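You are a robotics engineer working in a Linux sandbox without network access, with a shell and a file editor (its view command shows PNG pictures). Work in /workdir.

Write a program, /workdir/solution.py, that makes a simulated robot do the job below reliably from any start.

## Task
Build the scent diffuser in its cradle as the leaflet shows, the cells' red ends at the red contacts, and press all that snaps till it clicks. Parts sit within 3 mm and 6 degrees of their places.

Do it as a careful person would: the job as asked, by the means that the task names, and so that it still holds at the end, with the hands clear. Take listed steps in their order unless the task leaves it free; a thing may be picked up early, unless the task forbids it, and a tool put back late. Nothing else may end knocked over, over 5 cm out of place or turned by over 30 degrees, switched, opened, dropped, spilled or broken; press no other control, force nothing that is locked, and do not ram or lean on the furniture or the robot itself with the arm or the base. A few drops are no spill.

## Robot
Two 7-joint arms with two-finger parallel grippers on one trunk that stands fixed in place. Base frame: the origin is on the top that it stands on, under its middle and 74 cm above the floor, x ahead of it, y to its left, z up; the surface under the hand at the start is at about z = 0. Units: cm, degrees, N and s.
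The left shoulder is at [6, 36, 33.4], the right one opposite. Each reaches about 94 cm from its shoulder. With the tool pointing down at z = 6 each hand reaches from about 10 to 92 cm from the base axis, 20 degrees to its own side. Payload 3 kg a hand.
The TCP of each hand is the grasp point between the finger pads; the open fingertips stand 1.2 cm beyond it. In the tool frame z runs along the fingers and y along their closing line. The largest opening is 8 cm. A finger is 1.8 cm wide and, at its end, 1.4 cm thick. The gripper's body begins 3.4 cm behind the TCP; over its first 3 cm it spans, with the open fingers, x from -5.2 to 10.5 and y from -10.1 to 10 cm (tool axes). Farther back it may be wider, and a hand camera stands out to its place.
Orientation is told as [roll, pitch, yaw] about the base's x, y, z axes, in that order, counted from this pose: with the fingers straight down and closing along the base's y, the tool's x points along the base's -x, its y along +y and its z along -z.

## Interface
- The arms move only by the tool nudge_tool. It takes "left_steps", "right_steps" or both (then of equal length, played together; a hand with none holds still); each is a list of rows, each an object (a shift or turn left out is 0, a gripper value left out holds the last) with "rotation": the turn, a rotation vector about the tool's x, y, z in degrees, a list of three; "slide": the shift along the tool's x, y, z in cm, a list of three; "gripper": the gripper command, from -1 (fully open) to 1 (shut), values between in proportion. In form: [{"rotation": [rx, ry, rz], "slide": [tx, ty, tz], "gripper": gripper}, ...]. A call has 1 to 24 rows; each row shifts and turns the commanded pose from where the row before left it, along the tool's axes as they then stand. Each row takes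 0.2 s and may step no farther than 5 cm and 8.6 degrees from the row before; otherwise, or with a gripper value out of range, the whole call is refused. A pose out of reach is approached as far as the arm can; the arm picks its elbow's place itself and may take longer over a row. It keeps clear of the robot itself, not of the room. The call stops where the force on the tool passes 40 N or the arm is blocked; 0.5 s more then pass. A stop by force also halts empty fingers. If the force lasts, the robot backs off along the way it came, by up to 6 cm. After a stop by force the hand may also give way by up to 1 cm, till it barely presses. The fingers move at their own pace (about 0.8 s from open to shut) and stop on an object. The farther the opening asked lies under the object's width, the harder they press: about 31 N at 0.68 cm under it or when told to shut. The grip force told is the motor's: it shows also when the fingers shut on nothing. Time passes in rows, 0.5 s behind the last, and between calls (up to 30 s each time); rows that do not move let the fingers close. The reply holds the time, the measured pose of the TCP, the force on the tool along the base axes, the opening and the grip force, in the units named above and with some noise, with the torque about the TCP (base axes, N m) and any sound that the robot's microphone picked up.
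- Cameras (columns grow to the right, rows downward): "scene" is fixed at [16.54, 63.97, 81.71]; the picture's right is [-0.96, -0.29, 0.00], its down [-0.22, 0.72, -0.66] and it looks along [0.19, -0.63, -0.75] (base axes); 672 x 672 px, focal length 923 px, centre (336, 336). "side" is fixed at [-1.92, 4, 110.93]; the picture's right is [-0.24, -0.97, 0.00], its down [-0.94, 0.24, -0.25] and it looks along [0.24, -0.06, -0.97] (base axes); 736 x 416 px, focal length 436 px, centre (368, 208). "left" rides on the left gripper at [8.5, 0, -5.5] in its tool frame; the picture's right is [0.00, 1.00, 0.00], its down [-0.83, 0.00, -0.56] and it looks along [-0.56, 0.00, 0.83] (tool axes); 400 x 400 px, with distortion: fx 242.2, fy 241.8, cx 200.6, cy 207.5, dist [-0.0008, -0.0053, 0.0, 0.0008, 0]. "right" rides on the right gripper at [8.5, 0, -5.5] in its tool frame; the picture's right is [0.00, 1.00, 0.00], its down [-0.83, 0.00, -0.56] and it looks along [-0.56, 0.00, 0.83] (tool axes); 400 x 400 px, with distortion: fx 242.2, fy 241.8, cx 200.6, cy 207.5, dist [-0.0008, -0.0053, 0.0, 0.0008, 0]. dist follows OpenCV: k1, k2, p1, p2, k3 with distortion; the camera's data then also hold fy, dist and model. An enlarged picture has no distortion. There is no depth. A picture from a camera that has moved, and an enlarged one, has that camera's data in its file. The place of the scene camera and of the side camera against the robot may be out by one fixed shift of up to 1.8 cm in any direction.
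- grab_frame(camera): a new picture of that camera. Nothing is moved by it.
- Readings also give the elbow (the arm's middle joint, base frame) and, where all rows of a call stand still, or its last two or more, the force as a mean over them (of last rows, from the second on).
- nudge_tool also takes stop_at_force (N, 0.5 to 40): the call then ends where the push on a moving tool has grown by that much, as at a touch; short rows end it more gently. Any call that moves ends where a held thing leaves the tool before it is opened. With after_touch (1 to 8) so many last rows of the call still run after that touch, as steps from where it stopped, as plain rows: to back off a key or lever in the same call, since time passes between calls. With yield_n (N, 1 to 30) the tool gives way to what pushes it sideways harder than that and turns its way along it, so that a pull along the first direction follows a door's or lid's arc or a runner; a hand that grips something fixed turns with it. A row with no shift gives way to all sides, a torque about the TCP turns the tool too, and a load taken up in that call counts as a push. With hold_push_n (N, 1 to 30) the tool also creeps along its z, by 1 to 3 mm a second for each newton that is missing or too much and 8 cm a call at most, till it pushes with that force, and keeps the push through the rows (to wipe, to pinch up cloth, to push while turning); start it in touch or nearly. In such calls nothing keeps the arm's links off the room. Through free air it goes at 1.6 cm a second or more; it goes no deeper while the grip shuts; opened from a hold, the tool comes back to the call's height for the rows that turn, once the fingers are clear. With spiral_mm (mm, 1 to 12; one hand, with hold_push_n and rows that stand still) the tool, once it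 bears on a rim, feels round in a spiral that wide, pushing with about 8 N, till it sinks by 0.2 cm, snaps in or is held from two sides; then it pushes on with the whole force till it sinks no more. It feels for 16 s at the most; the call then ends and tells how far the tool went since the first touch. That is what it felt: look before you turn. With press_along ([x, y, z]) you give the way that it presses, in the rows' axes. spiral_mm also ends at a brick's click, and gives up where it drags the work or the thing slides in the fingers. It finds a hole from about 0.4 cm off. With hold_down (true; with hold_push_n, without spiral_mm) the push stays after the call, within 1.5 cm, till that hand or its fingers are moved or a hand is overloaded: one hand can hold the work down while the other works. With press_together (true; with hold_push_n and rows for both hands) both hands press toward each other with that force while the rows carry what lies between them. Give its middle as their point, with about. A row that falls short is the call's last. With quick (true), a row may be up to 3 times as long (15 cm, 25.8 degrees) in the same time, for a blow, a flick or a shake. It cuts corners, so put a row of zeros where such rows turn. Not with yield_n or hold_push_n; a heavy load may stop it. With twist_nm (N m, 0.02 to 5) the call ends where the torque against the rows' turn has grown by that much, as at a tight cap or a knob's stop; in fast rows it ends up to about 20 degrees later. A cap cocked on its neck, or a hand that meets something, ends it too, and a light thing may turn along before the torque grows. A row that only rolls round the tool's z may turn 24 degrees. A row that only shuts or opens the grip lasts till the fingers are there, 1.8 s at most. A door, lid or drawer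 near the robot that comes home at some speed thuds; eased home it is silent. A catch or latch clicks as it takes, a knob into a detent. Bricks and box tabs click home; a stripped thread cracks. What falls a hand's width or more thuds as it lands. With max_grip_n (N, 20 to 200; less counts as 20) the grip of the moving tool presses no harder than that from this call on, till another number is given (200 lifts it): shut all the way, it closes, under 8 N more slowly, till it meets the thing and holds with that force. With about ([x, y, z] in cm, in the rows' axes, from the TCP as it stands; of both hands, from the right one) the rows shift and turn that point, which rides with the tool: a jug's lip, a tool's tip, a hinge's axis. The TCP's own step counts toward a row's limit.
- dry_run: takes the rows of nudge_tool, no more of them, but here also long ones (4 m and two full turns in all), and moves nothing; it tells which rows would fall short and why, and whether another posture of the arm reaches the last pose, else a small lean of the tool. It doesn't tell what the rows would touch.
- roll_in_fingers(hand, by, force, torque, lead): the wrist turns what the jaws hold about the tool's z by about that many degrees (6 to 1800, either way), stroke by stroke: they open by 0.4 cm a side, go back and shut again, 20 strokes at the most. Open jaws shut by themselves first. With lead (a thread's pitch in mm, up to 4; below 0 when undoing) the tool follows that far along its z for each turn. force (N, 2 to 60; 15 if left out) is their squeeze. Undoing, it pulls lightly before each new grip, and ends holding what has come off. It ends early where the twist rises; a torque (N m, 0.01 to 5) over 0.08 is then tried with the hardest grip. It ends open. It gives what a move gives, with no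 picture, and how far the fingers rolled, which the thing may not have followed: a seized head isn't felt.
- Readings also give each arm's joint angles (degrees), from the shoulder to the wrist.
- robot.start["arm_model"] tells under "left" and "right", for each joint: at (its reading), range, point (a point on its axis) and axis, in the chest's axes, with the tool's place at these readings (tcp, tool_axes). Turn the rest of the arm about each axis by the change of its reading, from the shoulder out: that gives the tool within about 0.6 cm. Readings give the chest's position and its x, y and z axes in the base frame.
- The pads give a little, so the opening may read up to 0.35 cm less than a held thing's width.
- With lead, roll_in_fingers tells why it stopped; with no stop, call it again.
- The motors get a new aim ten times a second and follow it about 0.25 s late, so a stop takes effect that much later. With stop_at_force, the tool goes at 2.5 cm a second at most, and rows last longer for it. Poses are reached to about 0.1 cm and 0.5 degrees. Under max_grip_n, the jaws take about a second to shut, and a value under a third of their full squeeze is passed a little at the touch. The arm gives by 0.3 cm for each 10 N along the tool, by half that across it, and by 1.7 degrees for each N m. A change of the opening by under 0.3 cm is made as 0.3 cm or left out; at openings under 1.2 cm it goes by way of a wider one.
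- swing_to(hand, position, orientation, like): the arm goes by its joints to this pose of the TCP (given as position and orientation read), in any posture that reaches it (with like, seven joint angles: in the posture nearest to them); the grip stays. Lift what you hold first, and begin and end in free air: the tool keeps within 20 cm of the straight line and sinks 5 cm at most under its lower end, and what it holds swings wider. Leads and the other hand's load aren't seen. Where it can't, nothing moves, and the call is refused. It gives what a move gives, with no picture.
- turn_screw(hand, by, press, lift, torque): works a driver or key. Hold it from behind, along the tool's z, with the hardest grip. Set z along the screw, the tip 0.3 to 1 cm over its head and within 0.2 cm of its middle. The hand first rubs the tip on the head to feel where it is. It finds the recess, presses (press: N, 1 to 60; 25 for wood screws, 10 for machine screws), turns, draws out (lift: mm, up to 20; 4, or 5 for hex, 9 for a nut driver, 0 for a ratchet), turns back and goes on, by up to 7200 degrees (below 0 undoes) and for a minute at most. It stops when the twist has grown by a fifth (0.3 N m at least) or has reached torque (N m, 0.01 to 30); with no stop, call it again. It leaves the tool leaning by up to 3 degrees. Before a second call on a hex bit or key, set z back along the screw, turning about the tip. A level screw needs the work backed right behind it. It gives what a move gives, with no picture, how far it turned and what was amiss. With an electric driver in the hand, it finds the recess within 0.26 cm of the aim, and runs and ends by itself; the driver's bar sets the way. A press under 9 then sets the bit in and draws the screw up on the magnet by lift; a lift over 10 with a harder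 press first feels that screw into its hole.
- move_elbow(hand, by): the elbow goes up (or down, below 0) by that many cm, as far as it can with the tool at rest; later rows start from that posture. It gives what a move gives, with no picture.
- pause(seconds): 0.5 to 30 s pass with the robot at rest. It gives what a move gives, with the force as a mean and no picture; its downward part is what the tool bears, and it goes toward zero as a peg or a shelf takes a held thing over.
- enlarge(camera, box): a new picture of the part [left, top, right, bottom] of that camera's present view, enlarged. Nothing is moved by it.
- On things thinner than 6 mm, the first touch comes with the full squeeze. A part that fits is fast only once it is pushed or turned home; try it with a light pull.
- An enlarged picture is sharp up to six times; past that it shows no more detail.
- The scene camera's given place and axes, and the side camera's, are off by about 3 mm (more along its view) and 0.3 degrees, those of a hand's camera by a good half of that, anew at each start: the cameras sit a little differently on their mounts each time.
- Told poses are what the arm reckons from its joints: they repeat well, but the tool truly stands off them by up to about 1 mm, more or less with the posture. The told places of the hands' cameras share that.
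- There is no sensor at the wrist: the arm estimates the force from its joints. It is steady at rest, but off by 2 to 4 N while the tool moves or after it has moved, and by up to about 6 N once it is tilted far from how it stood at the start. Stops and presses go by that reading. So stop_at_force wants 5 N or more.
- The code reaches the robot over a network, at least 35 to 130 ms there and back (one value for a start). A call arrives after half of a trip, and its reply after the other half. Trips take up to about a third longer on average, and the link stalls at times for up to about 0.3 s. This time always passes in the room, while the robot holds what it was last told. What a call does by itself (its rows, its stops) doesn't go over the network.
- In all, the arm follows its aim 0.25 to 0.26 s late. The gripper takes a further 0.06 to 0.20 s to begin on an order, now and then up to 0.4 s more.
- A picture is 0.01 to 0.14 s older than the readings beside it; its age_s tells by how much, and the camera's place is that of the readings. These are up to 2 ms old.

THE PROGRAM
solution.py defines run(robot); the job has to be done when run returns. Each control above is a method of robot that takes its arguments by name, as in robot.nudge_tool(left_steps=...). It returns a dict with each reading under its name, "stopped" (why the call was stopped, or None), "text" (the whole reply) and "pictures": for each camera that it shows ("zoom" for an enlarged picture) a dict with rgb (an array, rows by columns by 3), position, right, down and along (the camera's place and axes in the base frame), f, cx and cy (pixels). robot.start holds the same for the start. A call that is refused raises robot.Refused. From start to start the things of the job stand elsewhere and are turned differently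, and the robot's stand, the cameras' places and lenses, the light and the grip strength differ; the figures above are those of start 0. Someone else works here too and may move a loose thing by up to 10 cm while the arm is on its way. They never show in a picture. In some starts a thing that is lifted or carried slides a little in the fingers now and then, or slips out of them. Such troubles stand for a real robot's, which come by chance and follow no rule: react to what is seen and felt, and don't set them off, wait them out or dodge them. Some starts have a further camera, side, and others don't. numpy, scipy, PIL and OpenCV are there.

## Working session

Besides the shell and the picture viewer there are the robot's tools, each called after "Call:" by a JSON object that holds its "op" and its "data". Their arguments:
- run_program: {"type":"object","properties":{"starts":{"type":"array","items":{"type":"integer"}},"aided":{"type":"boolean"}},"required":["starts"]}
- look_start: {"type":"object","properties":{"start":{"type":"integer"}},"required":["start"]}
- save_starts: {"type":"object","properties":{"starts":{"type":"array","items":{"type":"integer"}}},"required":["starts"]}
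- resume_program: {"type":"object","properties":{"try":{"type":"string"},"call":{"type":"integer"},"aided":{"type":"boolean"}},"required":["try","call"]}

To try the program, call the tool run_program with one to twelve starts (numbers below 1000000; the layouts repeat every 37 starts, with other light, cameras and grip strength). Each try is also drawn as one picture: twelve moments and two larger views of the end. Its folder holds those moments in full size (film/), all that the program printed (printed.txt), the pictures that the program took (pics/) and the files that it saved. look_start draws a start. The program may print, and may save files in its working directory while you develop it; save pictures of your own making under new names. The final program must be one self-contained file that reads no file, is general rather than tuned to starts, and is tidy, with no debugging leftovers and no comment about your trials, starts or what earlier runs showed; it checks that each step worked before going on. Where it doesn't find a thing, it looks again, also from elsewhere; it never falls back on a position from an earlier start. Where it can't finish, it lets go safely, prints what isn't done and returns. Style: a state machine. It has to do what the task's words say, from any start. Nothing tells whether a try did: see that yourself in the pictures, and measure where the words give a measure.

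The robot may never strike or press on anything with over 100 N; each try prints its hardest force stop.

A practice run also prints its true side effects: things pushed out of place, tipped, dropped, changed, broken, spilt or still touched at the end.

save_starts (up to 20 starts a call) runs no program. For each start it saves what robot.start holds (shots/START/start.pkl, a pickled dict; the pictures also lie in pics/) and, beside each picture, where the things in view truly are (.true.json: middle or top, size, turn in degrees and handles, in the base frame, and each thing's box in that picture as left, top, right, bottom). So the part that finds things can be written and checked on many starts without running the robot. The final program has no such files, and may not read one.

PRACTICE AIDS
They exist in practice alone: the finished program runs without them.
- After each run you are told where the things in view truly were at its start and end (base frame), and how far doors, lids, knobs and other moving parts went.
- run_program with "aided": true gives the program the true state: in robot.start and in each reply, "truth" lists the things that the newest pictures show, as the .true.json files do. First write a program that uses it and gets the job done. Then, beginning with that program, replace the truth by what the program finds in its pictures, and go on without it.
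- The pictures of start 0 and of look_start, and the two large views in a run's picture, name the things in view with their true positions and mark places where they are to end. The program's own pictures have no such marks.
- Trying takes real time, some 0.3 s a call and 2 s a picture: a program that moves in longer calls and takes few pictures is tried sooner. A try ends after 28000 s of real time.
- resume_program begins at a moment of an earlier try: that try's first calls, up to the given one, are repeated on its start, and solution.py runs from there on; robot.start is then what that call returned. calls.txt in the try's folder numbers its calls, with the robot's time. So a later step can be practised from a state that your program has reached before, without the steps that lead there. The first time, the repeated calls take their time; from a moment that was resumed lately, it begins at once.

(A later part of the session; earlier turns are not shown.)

```bash
cd /workdir && cat src/c_fitting.py src/d_hand.py
```

```text
# ----------------------------------------------------------------------------
# Pictures, and fitting a shape's edges to them
# ----------------------------------------------------------------------------

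class Picture:
    """One pinhole picture from a hand; the camera's pose has the axes right, down and along."""

    def __init__(self, data, pose, hand):
        self.rgb, self.pose, self.eye, self.hand = data["rgb"], pose, pose[:3, 3], hand
        self.f, self.centre = data["f"], np.array([data["cx"], data["cy"]]) - 0.5
        self.size = np.array(self.rgb.shape[1::-1])

    @cached_property
    def soft(self):
        return cv2.GaussianBlur(self.rgb.astype(np.float32), (0, 0), 0.8)

    def project(self, points):
        local = (np.asarray(points, float) - self.eye) @ self.pose[:3, :3]
        depth = np.maximum(local[..., 2], 1e-3)
        return self.centre + self.f * local[..., :2] / depth[..., None], depth

    def shows(self, pixels, margin=0.0):
        return ((pixels >= margin) & (pixels <= self.size - 1 - margin)).all(-1)

    def sample(self, pixels, image=None):
        pixels = np.asarray(pixels, np.float32)
        return cv2.remap(self.soft if image is None else image, pixels[..., 0], pixels[..., 1],
                         cv2.INTER_LINEAR, borderMode=cv2.BORDER_REPLICATE)

    def on_plane(self, pixels, z):
        local = (np.asarray(pixels, float) - self.centre) / self.f
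        rays = np.concatenate([local, np.ones_like(local[..., :1])], -1) @ self.pose[:3, :3].T
        return self.eye + rays * ((z - self.eye[2]) / np.minimum(rays[..., 2], -1e-6))[..., None]


@dataclass
class Fit:
    pose: np.ndarray
    cov: np.ndarray
    support: float = 0.0
    count: int = 0


@dataclass
class Crossings:
    """For each visible edge point: the picture's edges across it, in cm, and how a step of the pose moves it."""
    offsets: np.ndarray
    strengths: np.ndarray
    levers: np.ndarray
    pixel: np.ndarray
    index: np.ndarray

    def agreement(self, steps, blur):
        width = np.maximum(blur, 1.1 * self.pixel).astype(np.float32)[:, None, None]
        moved = (self.levers @ steps.T).astype(np.float32)[:, None, :]
        miss = (self.offsets[:, :, None] - moved) / width
        return self.strengths[:, :, None] * np.exp(-0.5 * np.minimum(miss * miss, 50))


def visible_edges(shape, pose, eye, blockers):
    local_eye = carry(inverse(pose), eye)
    points, tangents = shape.edges(local_eye)
    index = np.flatnonzero(~shape.hides(points, local_eye))
    index = index[~hidden_by(blockers, carry(pose, points[index]), eye, 0.02)]
    return carry(pose, points[index]), tangents[index] @ pose[:3, :3].T, index


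def edges_across(picture, pixels, normals, reach, keep=6):
    """The strongest edges within reach pixels along each normal: their offsets, and strengths from 0 to 1."""
    along = np.arange(-reach - 2, reach + 3)
    lines = pixels[:, None] + normals[:, None] * along[:, None]
    sideways = normals[:, None, ::-1] * (1, -1)
    profile = sum(picture.sample(lines + k * sideways) for k in (-4, -2, 0, 2, 4)) / 5
    profile = np.sqrt(profile + 8) * 16
    slope = np.linalg.norm(profile[:, 2:] - profile[:, :-2], axis=2) / 2
    slope *= picture.shows(lines[:, 1:-1], 1)
    before, here, after = slope[:, :-2], slope[:, 1:-1], slope[:, 2:]
    floor = 1.2 + 2.0 * np.percentile(here, 35)
    strength = np.where((here > before) & (here >= after), here ** 3 / (here ** 3 + floor ** 3), 0)
    strength *= 0.75 + 0.25 * here / (here + 6 * floor)
    offset = along[2:-2] + 0.5 * (before - after) / np.minimum(before - 2 * here + after, -1e-6)
    best = np.argsort(-strength, axis=1)[:, :keep]
    return np.take_along_axis(offset, best, 1), np.take_along_axis(strength, best, 1)


def crossings(shape, pose, pictures, blockers, reach):
    found, seen = [], {}
    for picture in pictures:
        key = tuple(np.round(picture.eye, 1))
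        if key not in seen:
            seen[key] = visible_edges(shape, pose, picture.eye, blockers)
        points, tangents, index = seen[key]
        pixels, depth = picture.project(points)
        run = (picture.project(points + 0.01 * tangents)[0] - pixels) * (depth / picture.f / 0.01)[:, None]
        use = picture.shows(pixels, 4) & (np.linalg.norm(run, axis=1) > 0.25) & (depth > 2)
        if not use.any():
            continue
        points, pixels, pixel = points[use], pixels[use], depth[use] / picture.f
        normals = unit(run[use])[:, ::-1] * (1, -1)
        offsets, strengths = edges_across(picture, pixels, normals, int(np.clip(reach / np.median(pixel), 4, 70)))
        inward = -((pixels - picture.centre) * normals).sum(1) / picture.f
        push = np.c_[normals, inward] @ picture.pose[:3, :3].T
        levers = np.c_[push, np.radians(np.cross(points - pose[:3, 3], push))]
        found.append((offsets * pixel[:, None], strengths, levers, pixel, index[use]))
    if sum(len(item[0]) for item in found) < 8:
        return None
    offsets, strengths, levers, pixel, index = (np.concatenate(column) for column in zip(*found))
    return Crossings(offsets.astype(np.float32), strengths.astype(np.float32), levers, pixel, index)


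def settle(cross, step, pull, prior, blurs):
    """Robust least squares on the step; pull is the way back to the expected pose, prior its information."""
    rows = np.arange(len(cross.pixel))
    information = prior
    for blur in blurs:
        agreement = cross.agreement(step[None], blur)[:, :, 0]
        best = agreement.argmax(1)
        weight = agreement[rows, best] / (np.maximum(blur, 1.1 * cross.pixel) ** 2) * min(1.0, 120 / len(rows))
        weighted = cross.levers.T * weight
        information = prior + weighted @ cross.levers
        step = np.linalg.solve(information, weighted @ cross.offsets[rows, best] + prior @ pull)
    return step, information


def search(cross, cov, sway):
    """The step within the covariance that lays most edges on the picture's edges."""
    thin = slice(None, None, max(1, len(cross.pixel) // 220))
    some = Crossings(*(column[thin] for column in vars(cross).values()))
    root = np.linalg.cholesky(cov)
    dice = np.random.default_rng(0)
    tries = dice.normal(size=(900, 6)) * 1.2
    tries[0] = 0
    scale = 1.0
    while True:
        scale *= 0.45
        blur = 0.6 * scale * sway
        score = some.agreement(tries @ root.T, blur).max(1).mean(0) - 0.003 * (tries ** 2).sum(1)
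        best = tries[np.argsort(-score)[:12]]
        if blur < 1.5 * np.median(some.pixel):
            return best[0] @ root.T
        tries = np.vstack([best, np.repeat(best, 35, axis=0) + dice.normal(size=(420, 6)) * scale])


def fit_shape(shape, pose, cov, pictures, blockers=()):
    """The pose, near the expected one, at which the shape's edges lie on those of the pictures."""
    probe = crossings(shape, pose, pictures, blockers, 0.0)
    if probe is None:
        return Fit(pose, cov)
    sway = float(np.sqrt(np.einsum("ij,jk,ik->i", probe.levers, cov, probe.levers).mean()))
    found = shifted(pose, search(crossings(shape, pose, pictures, blockers, 3.2 * sway), cov, sway))
    prior = np.linalg.inv(cov)
    for width in (2.5, 1.5):
        cross = crossings(shape, found, pictures, blockers, 0.08)
        if cross is None:
            return Fit(pose, cov)
        blurs = np.median(cross.pixel) * np.linspace(width, 1.1, 6)
        step, information = settle(cross, np.zeros(6), step_between(found, pose), prior, blurs)
        found = shifted(found, step)
    support = cross.agreement(step[None], 1.5 * np.median(cross.pixel)).max(1).mean()
    return Fit(found, np.linalg.inv(information), float(support), len(cross.pixel))



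# ----------------------------------------------------------------------------
# One arm with its gripper and camera
# ----------------------------------------------------------------------------

CAMERA_MOUNT = frame((8.5, 0, -5.5), turn((0, -34.216, 0)) @ turn((0, 0, 90)))
FINGERTIP, FINGER_WIDTH, WIDE_OPEN = 1.2, 1.8, 8.0
FINGER_EDGES = [((0.872, 0.913, -0.499), (0.826, 0.924, 0.999)), ((0.85, 0.785, -0.501), (-0.85, 0.786, -0.492)),
                ((0.738, 0.101, 1.107), (0.748, 0.8, 1.122)), ((-0.858, 0.05, -0.481), (-0.865, 0.699, -0.495))]
CAMERA_BOX = np.array([(3.0, -2.2, -9.5), (10.6, 2.2, -4.5)])
FINGERS, PALM = slice(0, 6), slice(6, 11)  # among the hand's boxes
WRIST_LENGTH, WRIST_OFFSET = 20.7, 8.8


def finger_edges(opening):
    shape = Shape(0.05)
    for side, ends in itertools.product(SIDES, FINGER_EDGES):
        shape.line(*[(x, side * (opening / 2 + y), z) for x, y, z in ends], margin=0.08)
    return shape


def hand_shape(opening):
    """The gripper as boxes in the tool frame."""
    shape, gap = Shape(), opening / 2
    for side in SIDES:
        shape.block(both(FINGER_WIDTH / 2), (side * gap, side * (gap + 1.45)), (-0.6, FINGERTIP))
        shape.block(both(1.0), (side * (gap + 0.8), side * (gap + 2.1)), (-1.8, -0.6))
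        shape.block(both(1.1), (side * (gap + 1.2), side * (gap + 2.65)), (-3.4, -1.8))
    shape.block(both(2.2), both(10.3), (-4.2, -3.4)).block(both(3.2), both(10.3), (-10.5, -4.2))
    shape.block((-5.2, -3.0), both(2.2), (-9.6, -5.4)).block(both(6.0), both(6.0), (-28.0, -10.5))
    return shape


@cache
def hand_boxes(opening):
    return np.array(hand_shape(opening).boxes + [CAMERA_BOX])


def tool_axes(yaw, lean=0.0):
    """Fingers down, then leaned about their closing line; a lean above 0 lifts the camera."""
    return turn((0, 0, yaw)) @ turn((0, lean, 0)) @ POINTING_DOWN


def tool_yaw(pose):
    return heading(pose[:3, 1]) - 90


def rows_along(start, poses, pace, twist=8.0):
    rows = []
    for end in poses:
        step = step_between(start, end)
        count = int(np.ceil(max(np.linalg.norm(step[:3]) / pace, np.linalg.norm(step[3:]) / twist, 1e-3)))
        for k in range(count):
            axes = shifted(start, step * k / count)[:3, :3]
            rows.append({"slide": (step[:3] @ axes / count).tolist(), "rotation": (step[3:] @ axes / count).tolist()})
        start = end
    return rows


def apart(a, b):
    """Distance and angle between two poses."""
    return np.linalg.norm(step_between(a, b).reshape(2, 3), axis=1)


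class Hand:
    def __init__(self, robot, side):
        self.robot, self.side, self.mount = robot, side, CAMERA_MOUNT
        self.shoulder = np.array(robot.start["chest position"]) + robot.start["arm_model"][side]["point"][0]
        self.outward = np.sign(self.shoulder[1])
        self.roll_middle = -45.0 * self.outward
        self.clicked, self.out_of_reach = False, []
        self.read(robot.start)
        self.lens = robot.start["pictures"][side]
        self.camera_shift = self.lens["position"] - (self.pose @ CAMERA_MOUNT)[:3, 3]

    def read(self, reply):
        axes = Rotation.from_euler("xyz", reply[f"{self.side}_orientation"], degrees=True).as_matrix()
        self.pose = frame(reply[f"{self.side}_position"], axes @ POINTING_DOWN)
        self.opening = reply[f"{self.side}_gripper_width"]
        self.clicked |= any(word in str(reply.get("heard")) for word in ("snap", "click"))
        self.reply = reply
        return reply

    # Moving

    def send(self, rows, **options):
        """Plays the rows; tells whether they all ran."""
        for first in range(0, len(rows), 24):
            if self.read(self.robot.nudge_tool(**{f"{self.side}_steps": rows[first:first + 24]}, **options))["stopped"]:
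                return False
        return True

    def follow(self, poses, pace=4.0, **options):
        return self.send(rows_along(self.pose, poses, pace), **options)

    def reach(self, pose, pace=2.0, within=0.025):
        """Goes to the pose and takes out what the joints' friction leaves."""
        for _ in range(4):
            if not self.follow([pose], pace):
                return False
            if (apart(self.pose, pose) < (within, 10 * within)).all():
                break
        return (apart(self.pose, pose) < (0.3, 2.0)).all()

    def rise(self, by, pace=1.5):
        return self.follow([raised(self.pose, by)], pace)

    def push(self, force, rows=6, **options):
        """Pushes straight down, however the tool leans."""
        return self.send([{}] * rows, hold_push_n=force, press_along=(-self.pose[2, :3]).tolist(), **options)

    def open_to(self, opening, **options):
        return self.send([{"gripper": float(np.clip(1 - 2 * opening / WIDE_OPEN, -1, 1))}], **options)

    def rest(self, seconds=0.5):
        self.read(self.robot.pause(seconds=seconds))

    def lift_elbow(self):
        self.read(self.robot.move_elbow(hand=self.side, by=30))

    # Reach

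    def can_follow(self, poses):
        rows = rows_along(self.pose, poses, 400, 170)
        return f"{self.side} hand would fall short" not in self.robot.dry_run(**{f"{self.side}_steps": rows})

    def strain(self, poses):
        """How near these tool poses are to the limits of the arm's reach and of the wrist's roll, which lie at 1."""
        x, y, z, place = np.moveaxis(poses[..., :3, :], -1, 0)
        away = place - WRIST_LENGTH * z - self.shoulder
        ahead, aside, axial = ((away * axis).sum(-1) for axis in (x, y, z))
        distance = np.hypot(axial, np.hypot(ahead, aside) - WRIST_OFFSET)
        roll = wrapped(np.degrees(np.arctan2(-aside, -ahead)) - self.roll_middle)
        strain = np.max([(46 - distance) / 27.5, (distance - 46) / 25, np.abs(roll) / 150], axis=0)
        for pose in self.out_of_reach:
            near = np.linalg.norm(place[..., :2] - pose[:2, 3], axis=-1) < 4
            strain = strain + near * ((poses[..., :3, :3] * pose[:3, :3]).sum((-1, -2)) > 2.95)
        return strain

    def round_shoulder(self, pose):
        """Distance and bearing from the shoulder, height, the wrist's roll and the tool's lean."""
        away = pose[:2, 3] - self.shoulder[:2]
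        roll = self.roll_middle + wrapped(tool_yaw(pose) - heading(away) - self.roll_middle)
        lean = turn_of(turn((0, 0, -tool_yaw(pose))) @ pose[:3, :3] @ POINTING_DOWN)
        return np.r_[np.linalg.norm(away), heading(away), pose[2, 3], roll, lean]

    def pose_at(self, distance, bearing, z, roll=0.0, *lean):
        axes = turn((0, 0, bearing + roll)) @ turn(lean or (0, 0, 0)) @ POINTING_DOWN
        return frame((*(self.shoulder[:2] + polar(distance, bearing)), z), axes)

    def arc(self, a, b):
        """Poses that swing round the shoulder between two places told as by round_shoulder."""
        count = int(np.ceil(max(abs(b[1] - a[1]) / 15, abs(b[3] - a[3]) / 30, 1)))
        return [self.pose_at(*(a + (b - a) * share)) for share in np.linspace(0, 1, count + 1)[1:]]

    # Seeing

    def body(self):
        return hand_shape(self.opening), self.pose

    def enlarge(self, corner, side):
        box = [int(pixel) for pixel in (*corner, *np.add(corner, side))]
        data = self.robot.enlarge(camera=self.side, box=box)["pictures"]["zoom"]
        axes = Rotation.from_matrix(np.c_[data["right"], data["down"], data["along"]]).as_matrix()
        pose = frame(data["position"] - self.camera_shift, axes) @ inverse(CAMERA_MOUNT) @ self.mount
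        return Picture(data, pose, self.body())

    def quarters(self):
        half = len(self.lens["rgb"]) // 2
        return [self.enlarge(corner, half) for corner in itertools.product((0, half), repeat=2)]

    def photograph(self, points, margin=0.3, tiles=2):
        """Enlarged pictures, at most tiles by tiles, of as many of the points as the camera sees."""
        view = Picture(self.lens, self.pose @ self.mount, self.body())
        pixels, depth = view.project(points)
        seen = view.shows(pixels) & (depth > 2)
        if not seen.any():
            return []
        pixels, border = pixels[seen], margin * view.f / np.median(depth[seen])
        low, high = np.maximum(pixels.min(0) - border, 0), np.minimum(pixels.max(0) + border, view.size)
        side = int(np.ceil(max((high - low).max() / tiles, view.size[0] / 6)))
        if (high - low).max() < view.size[0] / 3.5:
            side = max(side, int(np.ceil((high - low).max())))
        counts = np.ceil((high - low) / side - 1e-6).astype(int)
        pictures = []
        for cell in itertools.product(*map(range, counts)):
            corner = np.clip(np.round((low + high) / 2 + (cell - counts / 2) * side), 0, view.size - side)
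            if (np.abs(pixels - corner - side / 2) < side / 2 + border / 2).all(1).any():
                pictures.append(self.enlarge(corner, side))
        return pictures

    def calibrate(self):
        """Finds how the camera sits on its mount from where it sees the fingers."""
        edges, along = finger_edges(self.opening), self.pose[:3, :3] @ self.mount[:3, 2]
        points = carry(self.pose, edges.points)
        pictures = [picture for side in SIDES for picture in self.photograph(points[side * edges.points[:, 1] > 0], 0.5, 1)]
        cov = spread([0.1] * 3, [0.12] * 3)
        cov[:3, :3] += np.outer(along, along) * 0.04
        fit = fit_shape(edges, self.pose, cov, pictures)
        if fit.support > 0.45:
            self.mount = inverse(fit.pose) @ self.pose @ self.mount
        return fit.support > 0.45
```

```bash
cd /workdir && cat src/e_kit.py src/f_finding.py
```

```text
# ----------------------------------------------------------------------------
# What is known of each kind of thing, and the leaflet's steps
# ----------------------------------------------------------------------------

LEANS = (0, -12, 10, 20, 30, 45)


@dataclass(eq=False)
class Grip:
    pose: np.ndarray  # of the tool, in the part's frame
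    width: float
    final: bool       # whether the part can be put in its seat this way


def grips(point, width, yaws=(0,), slides=(0,), final=True):
    """Ways to take a part at the point: from above or leaning, and slid along x only to move it about."""
    found = []
    for yaw, lean, slide in itertools.product(yaws, LEANS, slides):
        cosine, sine = polar(1.0, lean)
        lift = FINGERTIP * (cosine - 1) + FINGER_WIDTH / 2 * abs(sine)
        pose = frame(np.add(point, (slide, 0, lift)), tool_axes(yaw, lean))
        found.append(Grip(pose, width, final and lean <= 30 and slide == 0))
    return found


def side_grips(height, width, leans):
    """Ways to take a part that lies on its side; with the smaller leans it can be stood up."""
    return [Grip(frame((0, 0, height), tool_axes(0, lean)), width, False) for lean in leans]


@dataclass(eq=False)
class Kind:
    name: str
    shape: Shape
    colour: str
    period: float = 0                         # the turn about z that leaves it the same; 0 where it is round
    grips: list = field(default_factory=list)
    marks: tuple = ()                         # patches that tell it apart: colour, middle, radius
    rests: tuple = (np.eye(4),)               # the ways in which it may lie on the table
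    reversible: bool = False                  # whether it is the same upside down
    squeeze: float = 0                        # the opening asked to hold it
    grip_force: float = 200

    @cached_property
    def height(self):
        return self.shape.skin[:, 2].max()

    @cached_property
    def twins(self):
        """The moves that leave the part as it was."""
        twins = [flat(yaw=yaw) for yaw in np.arange(0, 360, self.period or 15)]
        if self.reversible:
            twins += [frame((0, 0, self.height), turn((180, 0, 0))) @ twin for twin in twins]
        return np.array(twins)


def on_its_side(radius, height):
    return frame((-height / 2, 0, radius), LYING)


ALONG, ACROSS, FIFTHS = (0, 180), (90, 270), (0, 18, 36, 54)
CRADLE = Kind("cradle", cradle_shape(), "white", 180, marks=[("dark", (a * 9.17, 0, 1.2), 0.25) for a in SIDES])
RACK = Kind("cell rack", rack_shape(), "white", 180,
            marks=[("dark", (a * 2.4, b * 1.6, 0.8), 0.25) for a in SIDES for b in SIDES])
CHASSIS = Kind("chassis", chassis_shape(), "grey", 360, grips((-0.5, 0, 1.35), 5.8, ALONG, (0, -4.5, 5.5)),
               marks=[("red", (-2.92, b * 1.1, 2.0), 0.4) for b in SIDES])
FAN = Kind("fan", fan_shape(), "dark", 90, grips((0, 0, 1.4), 4.0), marks=[("white", (0, 0, 1.0), 0.45)])
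RETAINER = Kind("fan retainer", button_shape(0.6, 0.9), "orange", 0, grips((0, 0, 1.4), 1.2))
BOARD = Kind("circuit board", board_shape(), "green", 360, grips((0, 0.45, 1.55), 1.36, ACROSS) + grips((0, -0.128, 1.5), 3.22, ALONG, final=False),
             marks=[("pale", (0, 0.8, 1.16), 0.55)] + [("neutral", (a * 1.1, -1.3, 0.9), 0.35) for a in SIDES])
CELL = Kind("cell", cell_shape(), "lime", 360,
            grips((0, 0, 1.65), 1.42, ALONG, np.arange(-4, 5) / 2) + grips((0, 0, 1.5), 5.0, ACROSS, final=False),
            marks=[("red", (1.8, 0, 1.1), 0.4)])
COVER = Kind("cover", cover_shape(), "white", 360, grips((0, 0, 2.4), 5.8, ALONG, (0, -5, 5)),
             marks=[("not white", (-5.6, 0, 2.9), 1.7)])
HATCH = Kind("battery hatch", hatch_shape(), "teal", 180,
             grips((0, 0, 2.03), 1.19) + grips((0, 0, 2.03), 2.7, (90,)), marks=[("teal", (0, 0, 1.6), 1.2)])
RED_CAP = Kind("red key cap", button_shape(0.7, 1.1), "red", 0, grips((0, 0, 1.4), 1.4))
GREEN_CAP = Kind("green key cap", button_shape(0.7, 1.1), "green", 0, grips((0, 0, 1.4), 1.4))
KNOB = Kind("speed knob", knob_shape(), "dark", 0, grips((0, 0, 1.5), 1.85))
FILTER = Kind("filter pad", filter_shape(), "dark", 0, grips((0, 0, 1.7), 4.0), marks=[("dark", (0, 0, 0.9), 0.6)],
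              squeeze=3.35)
CUP = Kind("turret cup", cup_shape(), "teal", 72, grips((0, 0, 1.7), 5.5, FIFTHS))
BUNDLE = Kind("tube bundle", bundle_shape(), "pale", 72, grips((0, 0, 6.4), 3.96, (90, 126)),
              marks=[("pale", (0, 0, 6.8), 1.6)])
SLEEVE = Kind("clear sleeve", sleeve_shape(), "hazy", 0,
              grips((0, 0, 6.0), 5.52) + side_grips(5.6, 5.52, (-44, -36)) + side_grips(3.4, 5.52, (-90, -70)),
              rests=(np.eye(4), on_its_side(2.762, 6.8)), reversible=True, grip_force=20)
VENT_CAP = Kind("vent cap", vent_cap_shape(), "white", 72, grips((0, 0, 2.0), 5.53, FIFTHS))


@dataclass(eq=False)
class Step:
    kind: Kind
    seat: tuple           # in the chassis' frame
    depth: float          # how far the part goes in
    snaps: bool = True
    straddle: float = 0   # the opening at which the fingertips bear on the part
    let_go: float = 0     # how far above the seat the fingers run out of room


LEAFLET = [
    Step(CHASSIS, (0, 0, 0), 0.7, snaps=False),
    Step(FAN, (TURRET_X, 0, 1.4), 1.6, snaps=False),
    Step(RETAINER, (TURRET_X + 1.6, 1.6, 2.4), 0.6),
    Step(RETAINER, (TURRET_X - 1.6, -1.6, 2.4), 0.6),
    Step(BOARD, (0, 0, 1.9), 0.7, snaps=False),
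    Step(CELL, (-5.6, 1.1, 1.5), 1.4),
    Step(CELL, (-5.6, -1.1, 1.5), 1.4, let_go=1.05),
    Step(COVER, (0, 0, 0.8), 3.9, straddle=3.6),
    Step(HATCH, (-5.6, 0, 3.3), 0.5),
    Step(RED_CAP, (1.1, -1.3, 3.9), 0.8),
    Step(GREEN_CAP, (-1.1, -1.3, 3.9), 0.8),
    Step(KNOB, (0, 0.8, 3.9), 0.9),
    Step(FILTER, (TURRET_X, 0, 3.7), 0.5, snaps=False),
    Step(CUP, (TURRET_X, 0, 3.7), 0.9, straddle=3.6),
    Step(BUNDLE, (TURRET_X, 0, 4.88), 2.3, snaps=False),
    Step(SLEEVE, (TURRET_X, 0, 5.6), 6.1, straddle=4.2),
    Step(VENT_CAP, (TURRET_X, 0, 11.83), 0.7),
]
CRADLE_FLOOR, COVER_TOP = 0.6, 2.9


@dataclass(eq=False)
class Thing:
    kind: Kind
    pose: np.ndarray
    rating: float = 1.0

    def points(self):
        return carry(self.pose, self.kind.shape.skin)

    def body(self):
        return self.kind.shape, self.pose

# ----------------------------------------------------------------------------
# Finding things by colour and outline
# ----------------------------------------------------------------------------

ANY = (-9, 9)
COLOURS = {  # ranges of log brightness, blueness and greenness, counted from the table's
    "table": ((-9, 0.6), (-0.27, 0.45), (-0.13, 0.13)),
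    "neutral": (ANY, (-0.9, -0.27), (-0.15, 0.15)),
    "dark": ((-9, 0.3), (-0.9, -0.27), (-0.15, 0.15)),
    "grey": ((-0.3, 0.8), (-0.9, -0.3), (-0.15, 0.15)),
    "hazy": ((0.15, 1.2), (-0.7, -0.17), (-0.15, 0.15)),
    "pale": ((0.25, 9), (-1.0, -0.3), (-0.15, 0.15)),
    "white": ((0.55, 9), (-1.0, -0.3), (-0.15, 0.15)),
    "not white": ((-9, 0.4), ANY, ANY),
    "orange": (ANY, (-9, -1.0), (-0.22, 0.22)),
    "red": (ANY, (-9, -0.85), (-9, -0.22)),
    "lime": (ANY, (-9, -0.75), (0.28, 9)),
    "green": (ANY, (-0.75, -0.05), (0.2, 9)),
    "teal": (ANY, (-0.05, 0.7), (0.17, 9)),
}
BITS = {name: 1 << k for k, name in enumerate(["seen", *COLOURS])}


def colour_bits(picture):
    """For each pixel the colours that it may be; none where the hand is in the way."""
    red, green, blue = np.log(picture.soft + 6).transpose(2, 0, 1)
    tone = np.dstack([(red + green + blue) / 3, blue - red, green - (red + blue) / 2])
    bluish = (np.abs(tone[..., 1] - 0.74) < 0.41) & (np.abs(tone[..., 2]) < 0.15)
    tone -= np.median(tone[bluish], axis=0) if bluish.mean() > 0.02 else (np.median(tone[..., 0]) - 0.8, 0.55, 0.02)
    bits = np.full(bluish.shape, BITS["seen"], np.uint16)
    for name, ranges in COLOURS.items():
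        low, high = np.transpose(ranges)
        bits[cv2.inRange(tone, low.astype(float), high.astype(float)) > 0] |= BITS[name]
    coarse = np.dstack(np.meshgrid(*(np.linspace(0, size - 1, 80) for size in picture.size)))
    hand = hidden_by([picture.hand], picture.on_plane(coarse, 0).reshape(-1, 3), picture.eye, 0.15)
    bits[cv2.resize(hand.reshape(80, 80).astype(np.float32), tuple(picture.size)) > 0] = 0
    return bits


class Grid:
    """Square cells over the table; the pose is that of the first cell."""

    def __init__(self, pose, extent, cell):
        self.pose, self.cell = pose, cell
        self.size = tuple(int(length / cell) + 1 for length in extent)

    def lay(self, image, picture, z):
        """The picture's image as it falls on the cells at this height."""
        lens = np.array([[picture.f, 0, picture.centre[0]], [0, picture.f, picture.centre[1]], [0, 0, 1]])
        cells = np.c_[self.pose[:3, :2] * self.cell, self.pose[:3, 3] + z * UP - picture.eye]
        return cv2.warpPerspective(image, lens @ picture.pose[:3, :3].T @ cells, self.size,
                                   flags=cv2.INTER_NEAREST | cv2.WARP_INVERSE_MAP)

    def places(self, rows, columns, z=0.0):
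        return carry(self.pose, np.stack(np.broadcast_arrays(columns * self.cell, rows * self.cell, z), -1))


def disc(radius):
    return cv2.getStructuringElement(cv2.MORPH_ELLIPSE, (2 * int(round(radius)) + 1,) * 2)


def outline(points):
    return cv2.convexHull(np.round(np.asarray(points)[:, :2] * 16).astype(np.int32))


class Finder:
    """Looks for things on the table in a set of pictures."""

    def __init__(self, pictures, grid):
        self.pictures, self.grid, self.shares = pictures, grid, {}
        self.bits = [colour_bits(picture) for picture in pictures]

    def share(self, colour, z):
        """For each cell the share of its views that show the colour, and whether it is seen at all."""
        key = colour, round(z * 4) / 4
        if key not in self.shares:
            hits, seen = np.zeros((2, *self.grid.size[::-1]), np.float32)
            for picture, bits in zip(self.pictures, self.bits):
                laid = self.grid.lay(bits, picture, key[1])
                hits += (laid & BITS[colour]) > 0
                seen += laid > 0
            self.shares[key] = hits / np.maximum(seen, 1), np.minimum(seen, 1)
        return self.shares[key]

    @staticmethod
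    def mean_under(mask, layer):
        values, seen = (cv2.filter2D(image, -1, mask / np.float32(mask.sum()), borderType=cv2.BORDER_CONSTANT)
                        for image in layer)
        return np.clip(values / np.maximum(seen, 0.6), 0, 1)

    def likeness(self, kind, pose):
        """For each cell how well the colours there suit the kind, lying as in the pose."""
        cell, points = self.grid.cell, carry(pose, kind.shape.skin)
        half = int(np.abs(points[:, :2]).max() / cell) + 6
        foot = cv2.fillConvexPoly(np.zeros((2 * half + 1,) * 2, np.uint8), outline(points / cell + half), 1, shift=4)
        inside, ring = cv2.erode(foot, disc(1)), cv2.dilate(foot, disc(4)) - cv2.dilate(foot, disc(1))
        own, (table, seen) = self.share(kind.colour, points[:, 2].mean()), self.share("table", 0)
        score = self.mean_under(inside, own) * (1 - 0.7 * self.mean_under(ring, own))
        score *= 0.2 + 0.8 * self.mean_under(ring, (np.minimum(2.5 * table, 1), seen)) ** 2
        for colour, group in itertools.groupby(kind.marks, lambda mark: mark[0]):
            patches = np.zeros_like(foot)
            for _, middle, radius in group:
                x, y, z = carry(pose, middle)
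                cv2.circle(patches, (round(x / cell) + half, round(y / cell) + half), round(radius / cell), 1, -1)
            score *= 0.25 + 0.75 * self.mean_under(patches, self.share(colour, z))
        return score

    def guesses(self, kind, count):
        """The likeliest poses of the kind, with their scores."""
        found = []
        for rest in kind.rests:
            period = kind.period if rest[2, 2] > 0.9 else 180
            size = np.abs(carry(rest, kind.shape.skin)[:, :2]).max()
            yaws = np.arange(0, period, np.clip(35 / size, 4, 15)) if period > 72 else [0]
            best, turns = np.zeros((2, *self.grid.size[::-1]), np.float32)
            for yaw in yaws:
                score = self.likeness(kind, flat(yaw=yaw) @ rest)
                turns[score > best] = yaw
                best = np.maximum(best, score)
            for _ in range(count):
                row, column = np.unravel_index(best.argmax(), best.shape)
                place = self.grid.places(row, column)
                found.append((float(best[row, column]), flat(*place, turns[row, column]) @ rest))
                cv2.circle(best, (int(column), int(row)), int(max(0.7 * size, 1.2) / self.grid.cell), 0, -1)
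        return sorted(found, key=lambda guess: -guess[0])

    def nearest_pictures(self, points):
        showing = [picture for picture in self.pictures if picture.shows(picture.project(points)[0]).mean() > 0.15]
        return sorted(showing, key=lambda picture: np.linalg.norm(picture.eye - points.mean(0)))[:5]

    def examine(self, kind, score, pose, propped=False):
        pictures = self.nearest_pictures(carry(pose, kind.shape.skin))
        fit = fit_propped(kind, raised(pose, 0.4), 0.3, pictures) if propped else fit_resting(kind, pose, 0.3, pictures)
        return Thing(kind, fit.pose if propped else levelled(kind, fit.pose), score * fit.support)

    def find(self, kinds, known=()):
        """One thing for each entry of the list, as far as they show; no two in one place."""
        candidates = []
        for kind in dict.fromkeys(kinds):
            guesses = self.guesses(kind, kinds.count(kind) + 3)
            least = max(0.04, 0.3 * guesses[kinds.count(kind) - 1][0])
            candidates += [self.examine(kind, score, pose) for score, pose in guesses if score > least]
        self.candidates = candidates
        wanted, found = list(kinds), []
        for thing in sorted(candidates, key=lambda thing: -thing.rating):
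            rivals = [other for other in [*known, *found] if {thing.kind, other.kind} != {CELL, RACK}]
            if thing.kind in wanted and thing.rating > 0.03 and all(overlap(thing, other) < 0.3 for other in rivals):
                wanted.remove(thing.kind)
                found.append(thing)
        return [self.examine(thing.kind, 1, thing.pose, True) if props_under(thing, [*known, *found]) else thing
                for thing in found]


def levelled(kind, pose):
    """The nearest pose in which the thing lies flat on the table."""
    rest = max(kind.rests, key=lambda rest: rest[2, :3] @ pose[2, :3])
    return flat(*(pose @ inverse(rest))[:2, 3], 0, heading((pose @ inverse(rest))[:3, 0])) @ rest


def fit_resting(kind, pose, doubt, pictures, blockers=()):
    pose = levelled(kind, pose)
    upright = pose[2, 2] > 0.9
    turns = np.arange(0, 72, 18) if kind.period == 72 and upright else [0]
    cov = spread((doubt, doubt, 0.06), (0.15, 0.15, 7 if len(turns) > 1 else 0.01 if upright and not kind.period else 15 * doubt))
    return max((fit_shape(kind.shape, pose @ flat(yaw=by), cov, pictures, blockers) for by in turns), key=lambda fit: fit.support)


def fit_propped(kind, pose, doubt, pictures, blockers=()):
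    """Fits a thing that is round about its x and lies on something."""
    return fit_shape(kind.shape, pose, spread([doubt] * 3, (0.01, 20 * doubt, 15 * doubt), pose[:3, :3]), pictures, blockers)


def overlap(a, b):
    """The share of the smaller footprint that lies in the other."""
    hulls = [cv2.convexHull(thing.points()[:, :2].astype(np.float32)) for thing in (a, b)]
    return cv2.intersectConvexConvex(*hulls)[0] / min(map(cv2.contourArea, hulls))


def props_under(thing, others):
    return [other for other in others if thing.kind is CELL and other.kind is RACK and overlap(thing, other) > 0.01]
```

```bash
cd /workdir && cat src/g_bench.py src/h_planning.py dev/hooks.py
```

```text
# ----------------------------------------------------------------------------
# Where everything is, and how much room the hand has
# ----------------------------------------------------------------------------

LEAFLET_SLOPE = 2.14
TRUNK, PEDESTAL = Shape().post(7.0, (0, 40)).skin[::3], Shape().post(7.5, (0, 30)).skin[::3]


def run_sums(values, inside):
    """Along each row, the sum of the values since the row last was not inside."""
    total = np.cumsum(values, axis=1)
    return total - np.maximum.accumulate(np.where(inside, 0, total), axis=1)


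class Room:
    """The table, and as points whatever stands on or behind it besides the known things."""

    def __init__(self, finder, things, hands):
        self.finder = finder
        self.masks = [self.open_table(picture, bits, things) for picture, bits in zip(finder.pictures, finder.bits)]
        self.grid = self.table_grid()
        self.bare = self.seen_through(self.grid, 0)
        cells = self.grid.places(*np.indices(self.bare.shape))
        under_robot = np.any([np.linalg.norm(cells[..., :2] - hand.shoulder[:2], axis=2) < 24 for hand in hands], axis=0)
        heights = self.heights(ndimage.binary_opening(~self.bare & ~under_robot, np.ones((2, 2))))
        heights[:, -1] = 60
        lowest = ndimage.minimum_filter(heights, 3)
        layers = [cells[::2][((heights >= z) & (lowest <= z))[::2]] + z * UP for z in range(1, 61)]
        self.points = np.vstack([TRUNK, *(PEDESTAL + hand.shoulder * (1, 1, 0) for hand in hands), *layers])
        del self.finder, self.masks

    @staticmethod
    def open_table(picture, bits, things):
        mask = ((bits & BITS["table"]) > 0).astype(np.uint8)
        for thing in things:
            pixels, depth = picture.project(thing.points())
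            if depth.min() > 5:
                cv2.fillConvexPoly(mask, outline(pixels), 1, shift=4)
                cv2.polylines(mask, [outline(pixels)], True, 1, int(1.4 * picture.f / depth.mean()) + 1, shift=4)
        return mask

    def seen_through(self, grid, z):
        return np.any([grid.lay(mask, picture, z) for picture, mask in zip(self.finder.pictures, self.masks)], axis=0)

    def table_grid(self):
        """A grid over the table top whose rows run away from the robot."""
        wide = Grid(flat(-60, -160), (200, 320), 0.5)
        labels, _ = ndimage.label(ndimage.binary_opening(self.seen_through(wide, 0), iterations=3))
        table = wide.places(*np.nonzero(labels == np.bincount(labels[labels > 0]).argmax()))
        middle, size, angle = cv2.minAreaRect(table[:, :2].astype(np.float32))
        size = np.array(size[::-1] if round(angle / 90) % 2 else size) - 3
        return Grid(flat(*middle, 0, wrapped(angle, 90)) @ flat(*(-size / 2)), size, 0.5)

    def heights(self, solid):
        """A leaflet leans back from its foot, a carton rises straight; neither is where the table shows through."""
        behind = run_sums(solid, solid) * self.grid.cell
        brown = np.sum([self.grid.lay(bits & BITS["orange"], picture, 0) > 0
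                        for picture, bits in zip(self.finder.pictures, self.finder.bits)], axis=0) > 0
        carton = run_sums(brown & (behind < 2), solid) > 1
        limit = ndimage.maximum_filter(np.where(carton, np.inf, LEAFLET_SLOPE * behind), (3, 1))
        heights = np.zeros(solid.shape)
        for z in range(29):
            solid = solid & (limit > z) & ~self.seen_through(self.grid, z)
            heights += solid
        return heights


def gap_between(boxes, pose, points):
    """The least distance, up to 3 cm, of the points from the boxes that ride with the pose; below 0 inside one."""
    local = carry(inverse(pose), points)
    local = local[((local > boxes[:, 0].min(0) - 3) & (local < boxes[:, 1].max(0) + 3)).all(1)]
    outside = np.maximum(boxes[:, 0] - local[:, None], local[:, None] - boxes[:, 1])
    distance = np.linalg.norm(np.maximum(outside, 0), axis=2) + np.minimum(outside.max(2), 0)
    return float(distance.min(initial=3.0))


def lowest_corners(boxes, pose):
    return pose[2, 3] + (boxes * pose[2, :3]).min(1).sum(1)


class Bench:
    """The loose parts, the fixtures, and the work with what is built so far."""

    def __init__(self):
        self.room, self.work, self.loose, self.fixtures = None, None, [], []
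        self.built = [Thing(CRADLE, flat(z=-CRADLE_FLOOR))]

    def assembly(self):
        return Group(*(thing.body() for thing in self.built))

    def placed(self):
        return [Thing(thing.kind, self.work @ thing.pose) for thing in self.built]

    def surroundings(self, places, but=None):
        """What is near these places, for telling gaps: the room's points and those of the things."""
        things = [thing.points() for thing in self.placed() + self.fixtures + self.loose if thing is not but]
        low, high = np.min(places, axis=0)[:2] - 28, np.max(places, axis=0)[:2] + 28
        return Surroundings(*(points[((points[:, :2] > low) & (points[:, :2] < high)).all(1)]
                              for points in (self.room.points, np.vstack(things))))


@dataclass
class Surroundings:
    room: np.ndarray
    things: np.ndarray

    def gap(self, boxes, pose):
        """The room is known less exactly than the things, so it counts as nearer."""
        low = lowest_corners(boxes, pose).min() - 3
        room, things = (points[points[:, 2] > low] for points in (self.room, self.things))
        return min(gap_between(boxes, pose, room) - 0.5, gap_between(boxes, pose, things))

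# ----------------------------------------------------------------------------
# Choosing grips, places and ways
# ----------------------------------------------------------------------------

FINGER_PLAY = 0.7       # how much wider than a part the fingers open round it
STAGING_COST = 5.0      # of putting a part down on the way and taking it anew
LEANING_COST = 1.5      # of seating a part with the tool not upright
CARRYING_HEIGHT = 4.2   # of whatever is lowest on the hand
WAISTS = [(0, 99), (38, 99), (38, 62), (38, 54), (38, 46), (36, 38)]


@dataclass
class Pickup:
    cost: float
    hand: Hand
    thing: Thing
    twin: np.ndarray
    grip: Grip

    def tool(self):
        return self.thing.pose @ self.twin @ self.grip.pose


@dataclass
class Destination:
    cost: float = np.inf
    pose: np.ndarray = None   # on the table, or for a seat the twin of it
    seat: bool = False


def effort(hand, tools, lift=5.0):
    """The cost of working at these tool poses and above them."""
    strain = np.maximum(hand.strain(tools), hand.strain(raised(tools, lift)))
    level, down = np.abs(tools[..., 2, 1]) < 0.3, -tools[..., 2, 2]
    return np.where((strain < 1) & level & (down > 0.55), strain ** 2 / 2 + 4 * strain ** 16 + 4 * (1 - down), np.inf)


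def tightness(near, tool, opening, least=0.1):
    """The cost of having little room at this tool pose."""
    boxes = hand_boxes(min(opening, WIDE_OPEN))
    corners = lowest_corners(boxes, tool)
    if corners[FINGERS].min() < -0.05 or corners[PALM].min() < 0.7:
        return np.inf
    gap = near.gap(boxes, tool) - least
    return np.inf if gap < 0 else 0.1 * max(0, 2 - gap) ** 2 + 5 * max(0, 1 - gap / 0.4) ** 2


def cheapest(options, default=None):
    return min((option for option in options if np.isfinite(option.cost)), key=lambda option: option.cost, default=default)


class Planner:
    """Plans one step of the leaflet for the bench as it is now."""

    def __init__(self, bench, hands, step):
        self.bench, self.hands, self.step, self.kind = bench, hands, step, step.kind
        self.upright_twins = self.kind.twins[self.kind.twins[:, 2, 2] > 0]
        self.seatings = {}

    def pickups(self, thing, usable):
        """For each of the usable hands and grips the best way to take the thing."""
        near, own = self.bench.surroundings([thing.pose[:3, 3]], but=thing), thing.points()
        for hand, grip in usable:
            tools, opening = thing.pose @ self.kind.twins @ grip.pose, grip.width + FINGER_PLAY
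            costs, best = effort(hand, tools), np.inf
            for k in np.argsort(costs):
                fits = costs[k] < best and gap_between(hand_boxes(opening)[PALM], tools[k], own) > 0.3
                costs[k] += tightness(near, tools[k], opening) if fits else np.inf
                best = min(best, costs[k])
            if np.isfinite(best):
                yield Pickup(best, hand, thing, self.kind.twins[costs.argmin()], grip)

    def seating(self, hand, grip):
        """The best twin of the seat for a part that is held so."""
        if (hand, grip) not in self.seatings:
            seat = raised(self.bench.work @ flat(*self.step.seat), self.step.let_go)
            tools, near = seat @ self.upright_twins @ grip.pose, self.bench.surroundings([seat[:3, 3]])
            costs, best = effort(hand, tools, self.step.depth + 4) + (0 if grip.final else np.inf), np.inf
            costs += (angle_between(grip.pose[:3, 2], -UP) > 1) * LEANING_COST
            for k in np.argsort(costs):
                costs[k] += tightness(near, tools[k], grip.width + FINGER_PLAY, -0.25) / 2 if costs[k] < best else np.inf
                best = min(best, costs[k])
            self.seatings[hand, grip] = Destination(best, self.upright_twins[costs.argmin()], True)
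        return self.seatings[hand, grip]

    def onward(self, pose):
        """The hands and grips that get a part on from lying like this, each with what it costs after the pickup."""
        everything = list(itertools.product(self.hands, self.kind.grips))
        if pose[2, 2] > 0.9:
            costs = {(hand, grip): self.seating(hand, grip).cost for hand, grip in everything}
            return {way: cost for way, cost in costs.items() if cost < min(costs.values()) + 3}
        return {(hand, grip): STAGING_COST + 2 for hand, grip in everything if -0.9 < grip.pose[2, 2] < -0.55 and not grip.final}

    def free_poses(self, rest):
        """Poses on the table with room round the part, and that room."""
        room = self.bench.room
        free = np.pad(room.bare[1:-1, 1:-1], 1)
        for thing in self.bench.placed() + self.bench.fixtures + self.bench.loose:
            column, row, _ = np.round(carry(inverse(room.grid.pose), thing.points()) / room.grid.cell).astype(int).T
            free[row.clip(0, free.shape[0] - 1), column.clip(0, free.shape[1] - 1)] = False
        space = ndimage.distance_transform_edt(free) * room.grid.cell
        rows, columns = np.nonzero(space[::7, ::7] > 3)
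        places = np.array([flat(*place) for place in room.grid.places(7 * rows, 7 * columns)])
        poses = (places[:, None] @ np.array([flat(yaw=yaw) @ rest for yaw in range(0, 360, 20)])).reshape(-1, 4, 4)
        foot = self.kind.shape.skin[::len(self.kind.shape.skin) // 40 + 1]
        under = (inverse(room.grid.pose) @ poses @ np.c_[foot, np.ones(len(foot))].T)[:, 1::-1] / room.grid.cell
        margin = ndimage.map_coordinates(space, under.transpose(1, 0, 2), order=1).min(1)
        return poses[margin > 2], margin[margin > 2]

    @cached_property
    def spots(self):
        """Free poses on the table, with a first guess of the cost of going on from each."""
        found = []
        for rest in self.kind.rests:
            poses, margin = self.free_poses(rest)
            guess = np.full(len(poses), np.inf)
            twins = self.upright_twins[::1 if self.kind.period else 3] if rest[2, 2] > 0.9 else [np.eye(4)]
            for ((hand, grip), cost), twin in itertools.product(self.onward(rest).items(), twins):
                guess = np.minimum(guess, effort(hand, poses @ (twin @ grip.pose)) + cost)
            found.append((poses, guess + 3 / margin))
        return [np.concatenate(column) for column in zip(*found)]

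    def staging(self, hand, grip, origin):
        """The best place to put the part down so that it can be taken anew."""
        poses, guess = self.spots
        costs = guess + effort(hand, poses @ grip.pose) + 0.015 * np.linalg.norm(poses[:, :3, 3] - origin, axis=1)
        best = Destination()
        for _ in range(40):
            k = costs.argmin()
            if STAGING_COST + costs[k] >= best.cost:
                break
            near = self.bench.surroundings([poses[k, :3, 3]])
            cost = STAGING_COST + costs[k] + tightness(near, poses[k] @ grip.pose, grip.width + 2, least=0.4)
            if cost < best.cost:
                onward = self.onward(poses[k])
                again = [pickup.cost + onward[pickup.hand, pickup.grip] for pickup in self.pickups(Thing(self.kind, poses[k]), onward)]
                cost += max(0, min(again, default=np.inf) - guess[k])
                best = cheapest([best, Destination(cost, poses[k])], best)
            costs[np.abs(poses - poses[k]).max((1, 2)) < 0.7] = np.inf
        return best

    def destination(self, hand, grip, origin, ceiling=np.inf):
        seating = self.seating(hand, grip)
        if min(seating.cost, ceiling) < STAGING_COST + 1:
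            return seating
        return cheapest([seating, self.staging(hand, grip, origin)], seating)

    def best_pickup(self, at_work):
        everything = list(itertools.product(self.hands, self.kind.grips))
        options = [pickup for thing in self.bench.loose if thing.kind is self.kind for pickup in self.pickups(thing, everything)]
        best, least = None, np.inf
        for pickup in sorted(options, key=lambda pickup: pickup.cost + min(self.seating(pickup.hand, pickup.grip).cost, 6)):
            cost = pickup.cost + 0.3 * (pickup.hand is not at_work)
            cost += self.destination(pickup.hand, pickup.grip, pickup.thing.pose[:3, 3], least - cost).cost
            if cost < least:
                best, least = pickup, cost
        return best


def ways(bench, hand, goal, boxes, floor):
    """Clear ways to the goal, the lowest first. Each is a list of legs: up, in, round the shoulder, out and down."""
    a, b = hand.round_shoulder(hand.pose), hand.round_shoulder(goal)
    near = bench.surroundings([pose[:3, 3] for pose in [hand.pose, *hand.arc(a, b)]])
    short = apart(hand.pose, goal)[0] < 3
    floor = min(a[2], b[2]) if short else floor - min(lowest_corners(boxes, pose).min() - pose[2, 3] for pose in (hand.pose, goal))
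    options = {}
    for height, waist in itertools.product(max(floor, min(a[2], b[2])) + np.arange(0, 40, 2.5), WAISTS):
        top_a, top_b, in_a, in_b = (place.copy() for place in (a, b, a, b))
        top_a[2] = in_a[2] = max(a[2], height)
        top_b[2] = in_b[2] = max(b[2], height)
        in_a[0], in_b[0] = np.clip([a[0], b[0]], *waist)
        cost = height + 0.15 * (abs(in_a[0] - a[0]) + abs(in_b[0] - b[0]))
        options[cost] = [a, top_a, in_a, in_b, top_b, b]
    margin = min(1.5, *(near.gap(boxes, pose) for pose in (hand.pose, goal))) - 0.1
    for cost in sorted(options):
        legs = [hand.arc(start, end) for start, end in itertools.pairwise(options[cost]) if np.abs(end - start).max() > 0.01]
        poses = [hand.pose] + sum(legs, [])
        if hand.strain(np.array(poses[1:] or poses)).max() > max(1.02, hand.strain(hand.pose)):
            continue
        if all(near.gap(boxes, pose) > margin for pose in poses_between(poses)):
            yield legs


def poses_between(corners):
    for start, end in itertools.pairwise(corners):
        count = int(np.ceil((apart(start, end) / (2.0, 10.0)).max()))
        yield from (shifted(start, step_between(start, end) * (k + 1) / count) for k in range(count))
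# development instrumentation, appended to the sources
import time,pickle,sys,os
np.set_printoptions(precision=2,suppress=True,linewidth=220)
LOG=open('log.txt','w',buffering=1); G={'n':0,'shot':0,'t':0,'quiet':0}
def log(*a): print(*a,file=LOG)
def draw(pic,bodies,blockers):
    im=np.clip(pic.rgb[:,:,::-1]*1.3,0,255).astype(np.uint8).copy()
    for sh,po in bodies:
        u=pic.project(visible_edges(sh,po,pic.eye,blockers)[0])[0]
        for q in u[pic.shows(u)]: cv2.circle(im,(int(q[0]*16),int(q[1]*16)),12,(0,255,255),-1,cv2.LINE_AA,4)
    return im
def pack(p): return dict(rgb=cv2.imencode('.png',p.rgb)[1],f=p.f,cx=p.centre[0]+.5,cy=p.centre[1]+.5,pose=p.pose,tool=p.hand[1],side='',opening=2*abs(p.hand[0].boxes[0][:,1]).min())
class Rec:
    def __init__(s,robot): s._r=robot; s.start=robot.start; s.Refused=robot.Refused
    def __getattr__(s,k):
        f=getattr(s._r,k)
        def g(**a):
            G['n']+=1; r=f(**a); G['t']=r.get('time_s',G['t'])
            extra={k:v for k,v in r.items() if not(k.startswith(('left_','right_','chest','left ','right ')) or k in('text','pictures','truth','time_s','stopped','stops so far','taken','elbow') or 'times; it has' in k or k.startswith('stopped in'))}
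            if k=='dry_run':
                if 'fall short' in r['text']: log('     dry',r['text'][:230])
            elif r['stopped'] or extra or 'hold_push_n' in a:
                b=G.get('b'); h=b and b.hand; ex=''
                if h and k=='nudge_tool':
                    h.read(r); ex=f"F{np.array(r[h.side+'_wrist_force'])} w{h.opening}"
                    if b.seat is not None and b.held is not None and G['state']=='insert': ex+=f" off{(h.pose@b.held)[:3,3]-b.seat[:3,3]}"
                    elif G['state']=='press': ex+=f" z{h.pose[2,3]-b.seat[2,3]:.2f}"
                st=(r['stopped'] or '').split(';')[0].replace('the force on the tool changed by as much as was asked','touch').replace('stopped in ','')
                log('     #',G['n'],'push %g'%a['hold_push_n'] if 'hold_push_n' in a else '',st[:120],str(extra)[:200] if extra else '',ex)
            return r
        return g
_fit=fit_shape
def fit_shape(shape,pose,cov,pictures,blockers=()):
    F=_fit(shape,pose,cov,pictures,blockers)
    if G['state'] not in('survey',):
        G['shot']+=1; b=G['b']; who=sys._getframe(1).f_code.co_name; tag=f"{G['shot']:03d}_{b.step.kind.name.split()[-1] if b.todo else 'end'}_{G['state']}_{who.split('_')[-1].strip('<>')}"
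        d=step_between(pose,F.pose)
        if 'held' in who: d=(d.reshape(2,3)@b.hand.pose[:3,:3]).ravel()
        log(f"    {tag} s{F.support:.2f} n{F.count} p{len(pictures)} d{d}")
        if pictures and not(who=='<genexpr>' and b.step.kind.period==72 and G['shot']%4):
            ims=[draw(p,[(shape,F.pose)],blockers) for p in pictures]; c=min(3,len(ims)); ims+=[0*ims[0]]*(-len(ims)%c)
            cv2.imwrite(f'f{tag}.jpg',np.vstack([np.hstack(ims[i:i+c]) for i in range(0,len(ims),c)]))
            pickle.dump((pose,cov,F.pose,F.support,[pack(p) for p in pictures],[(getattr(sh,'name',None),po) for sh,po in blockers],[(t.kind.name,t.pose) for t in b.bench.built]),open(f'f{tag}.pkl','wb'))
    return F
_find=Finder.find
def find(self,kinds,known=()):
    t0=time.process_time(); found=_find(self,kinds,known); k=len([f for f in os.listdir('.') if f.startswith('survey')])
    pickle.dump([[pack(p) for p in self.pictures[i:i+4]] for i in range(0,len(self.pictures),4)],open('survey.pkl' if not k else f'survey{k}.pkl','wb'))
    pickle.dump([(t.kind.name,t.pose) for t in found],open(f'found{k}.pkl','wb'))
    log(f'  found {len(found)}/{len(kinds)} in {time.process_time()-t0:.0f}s',' '.join(f"{t.kind.name.split()[-1]}({t.pose[0,3]:.0f},{t.pose[1,3]:.0f}){t.rating:.2f}" for t in found))
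    return found
Finder.find=find
def run(robot):
    b=G['b']=Builder(Rec(robot)); state=b.prepare; t0=time.time(); last=None
    while state:
        G['state']=state.__name__
        if b.todo and b.step is not last: last=b.step; log(f'== step {17-len(b.todo)} {b.step.kind.name} call {G["n"]} t {G["t"]:.0f} real {time.time()-t0:.0f}')
        try:
            name=state.__name__; state=state()
            if name=='plan' and state==b.approach: p=b.pickup; T=p.tool(); log(f'  plan {p.hand.side} cost {p.cost:.1f} at {T[:3,3]} yaw {tool_yaw(T):.0f} lean {angle_between(T[:3,2],-UP):.0f} final {p.grip.final} call {G["n"]}')
            if name=='carry': d=b.destination; log(f'  carry cost {d.cost:.1f}','seat' if d.seat else f'stage {d.pose[:3,3]}',b.hand.reply[b.hand.side+'_joint angles'])
        except (Mishap,robot.Refused) as m:
            log(f'  !! {G["state"]}: {m} call {G["n"]} t {G["t"]:.0f}',b.hand and (b.hand.pose[:3,3],b.hand.opening,b.hand.reply[b.hand.side+'_joint angles'])); print(f'{17-len(b.todo)} {G["state"]}: {m}'[:70])
            state=b.recover
    log(f'END todo {len(b.todo)} call {G["n"]} t {G["t"]:.0f} real {time.time()-t0:.0f}')
```

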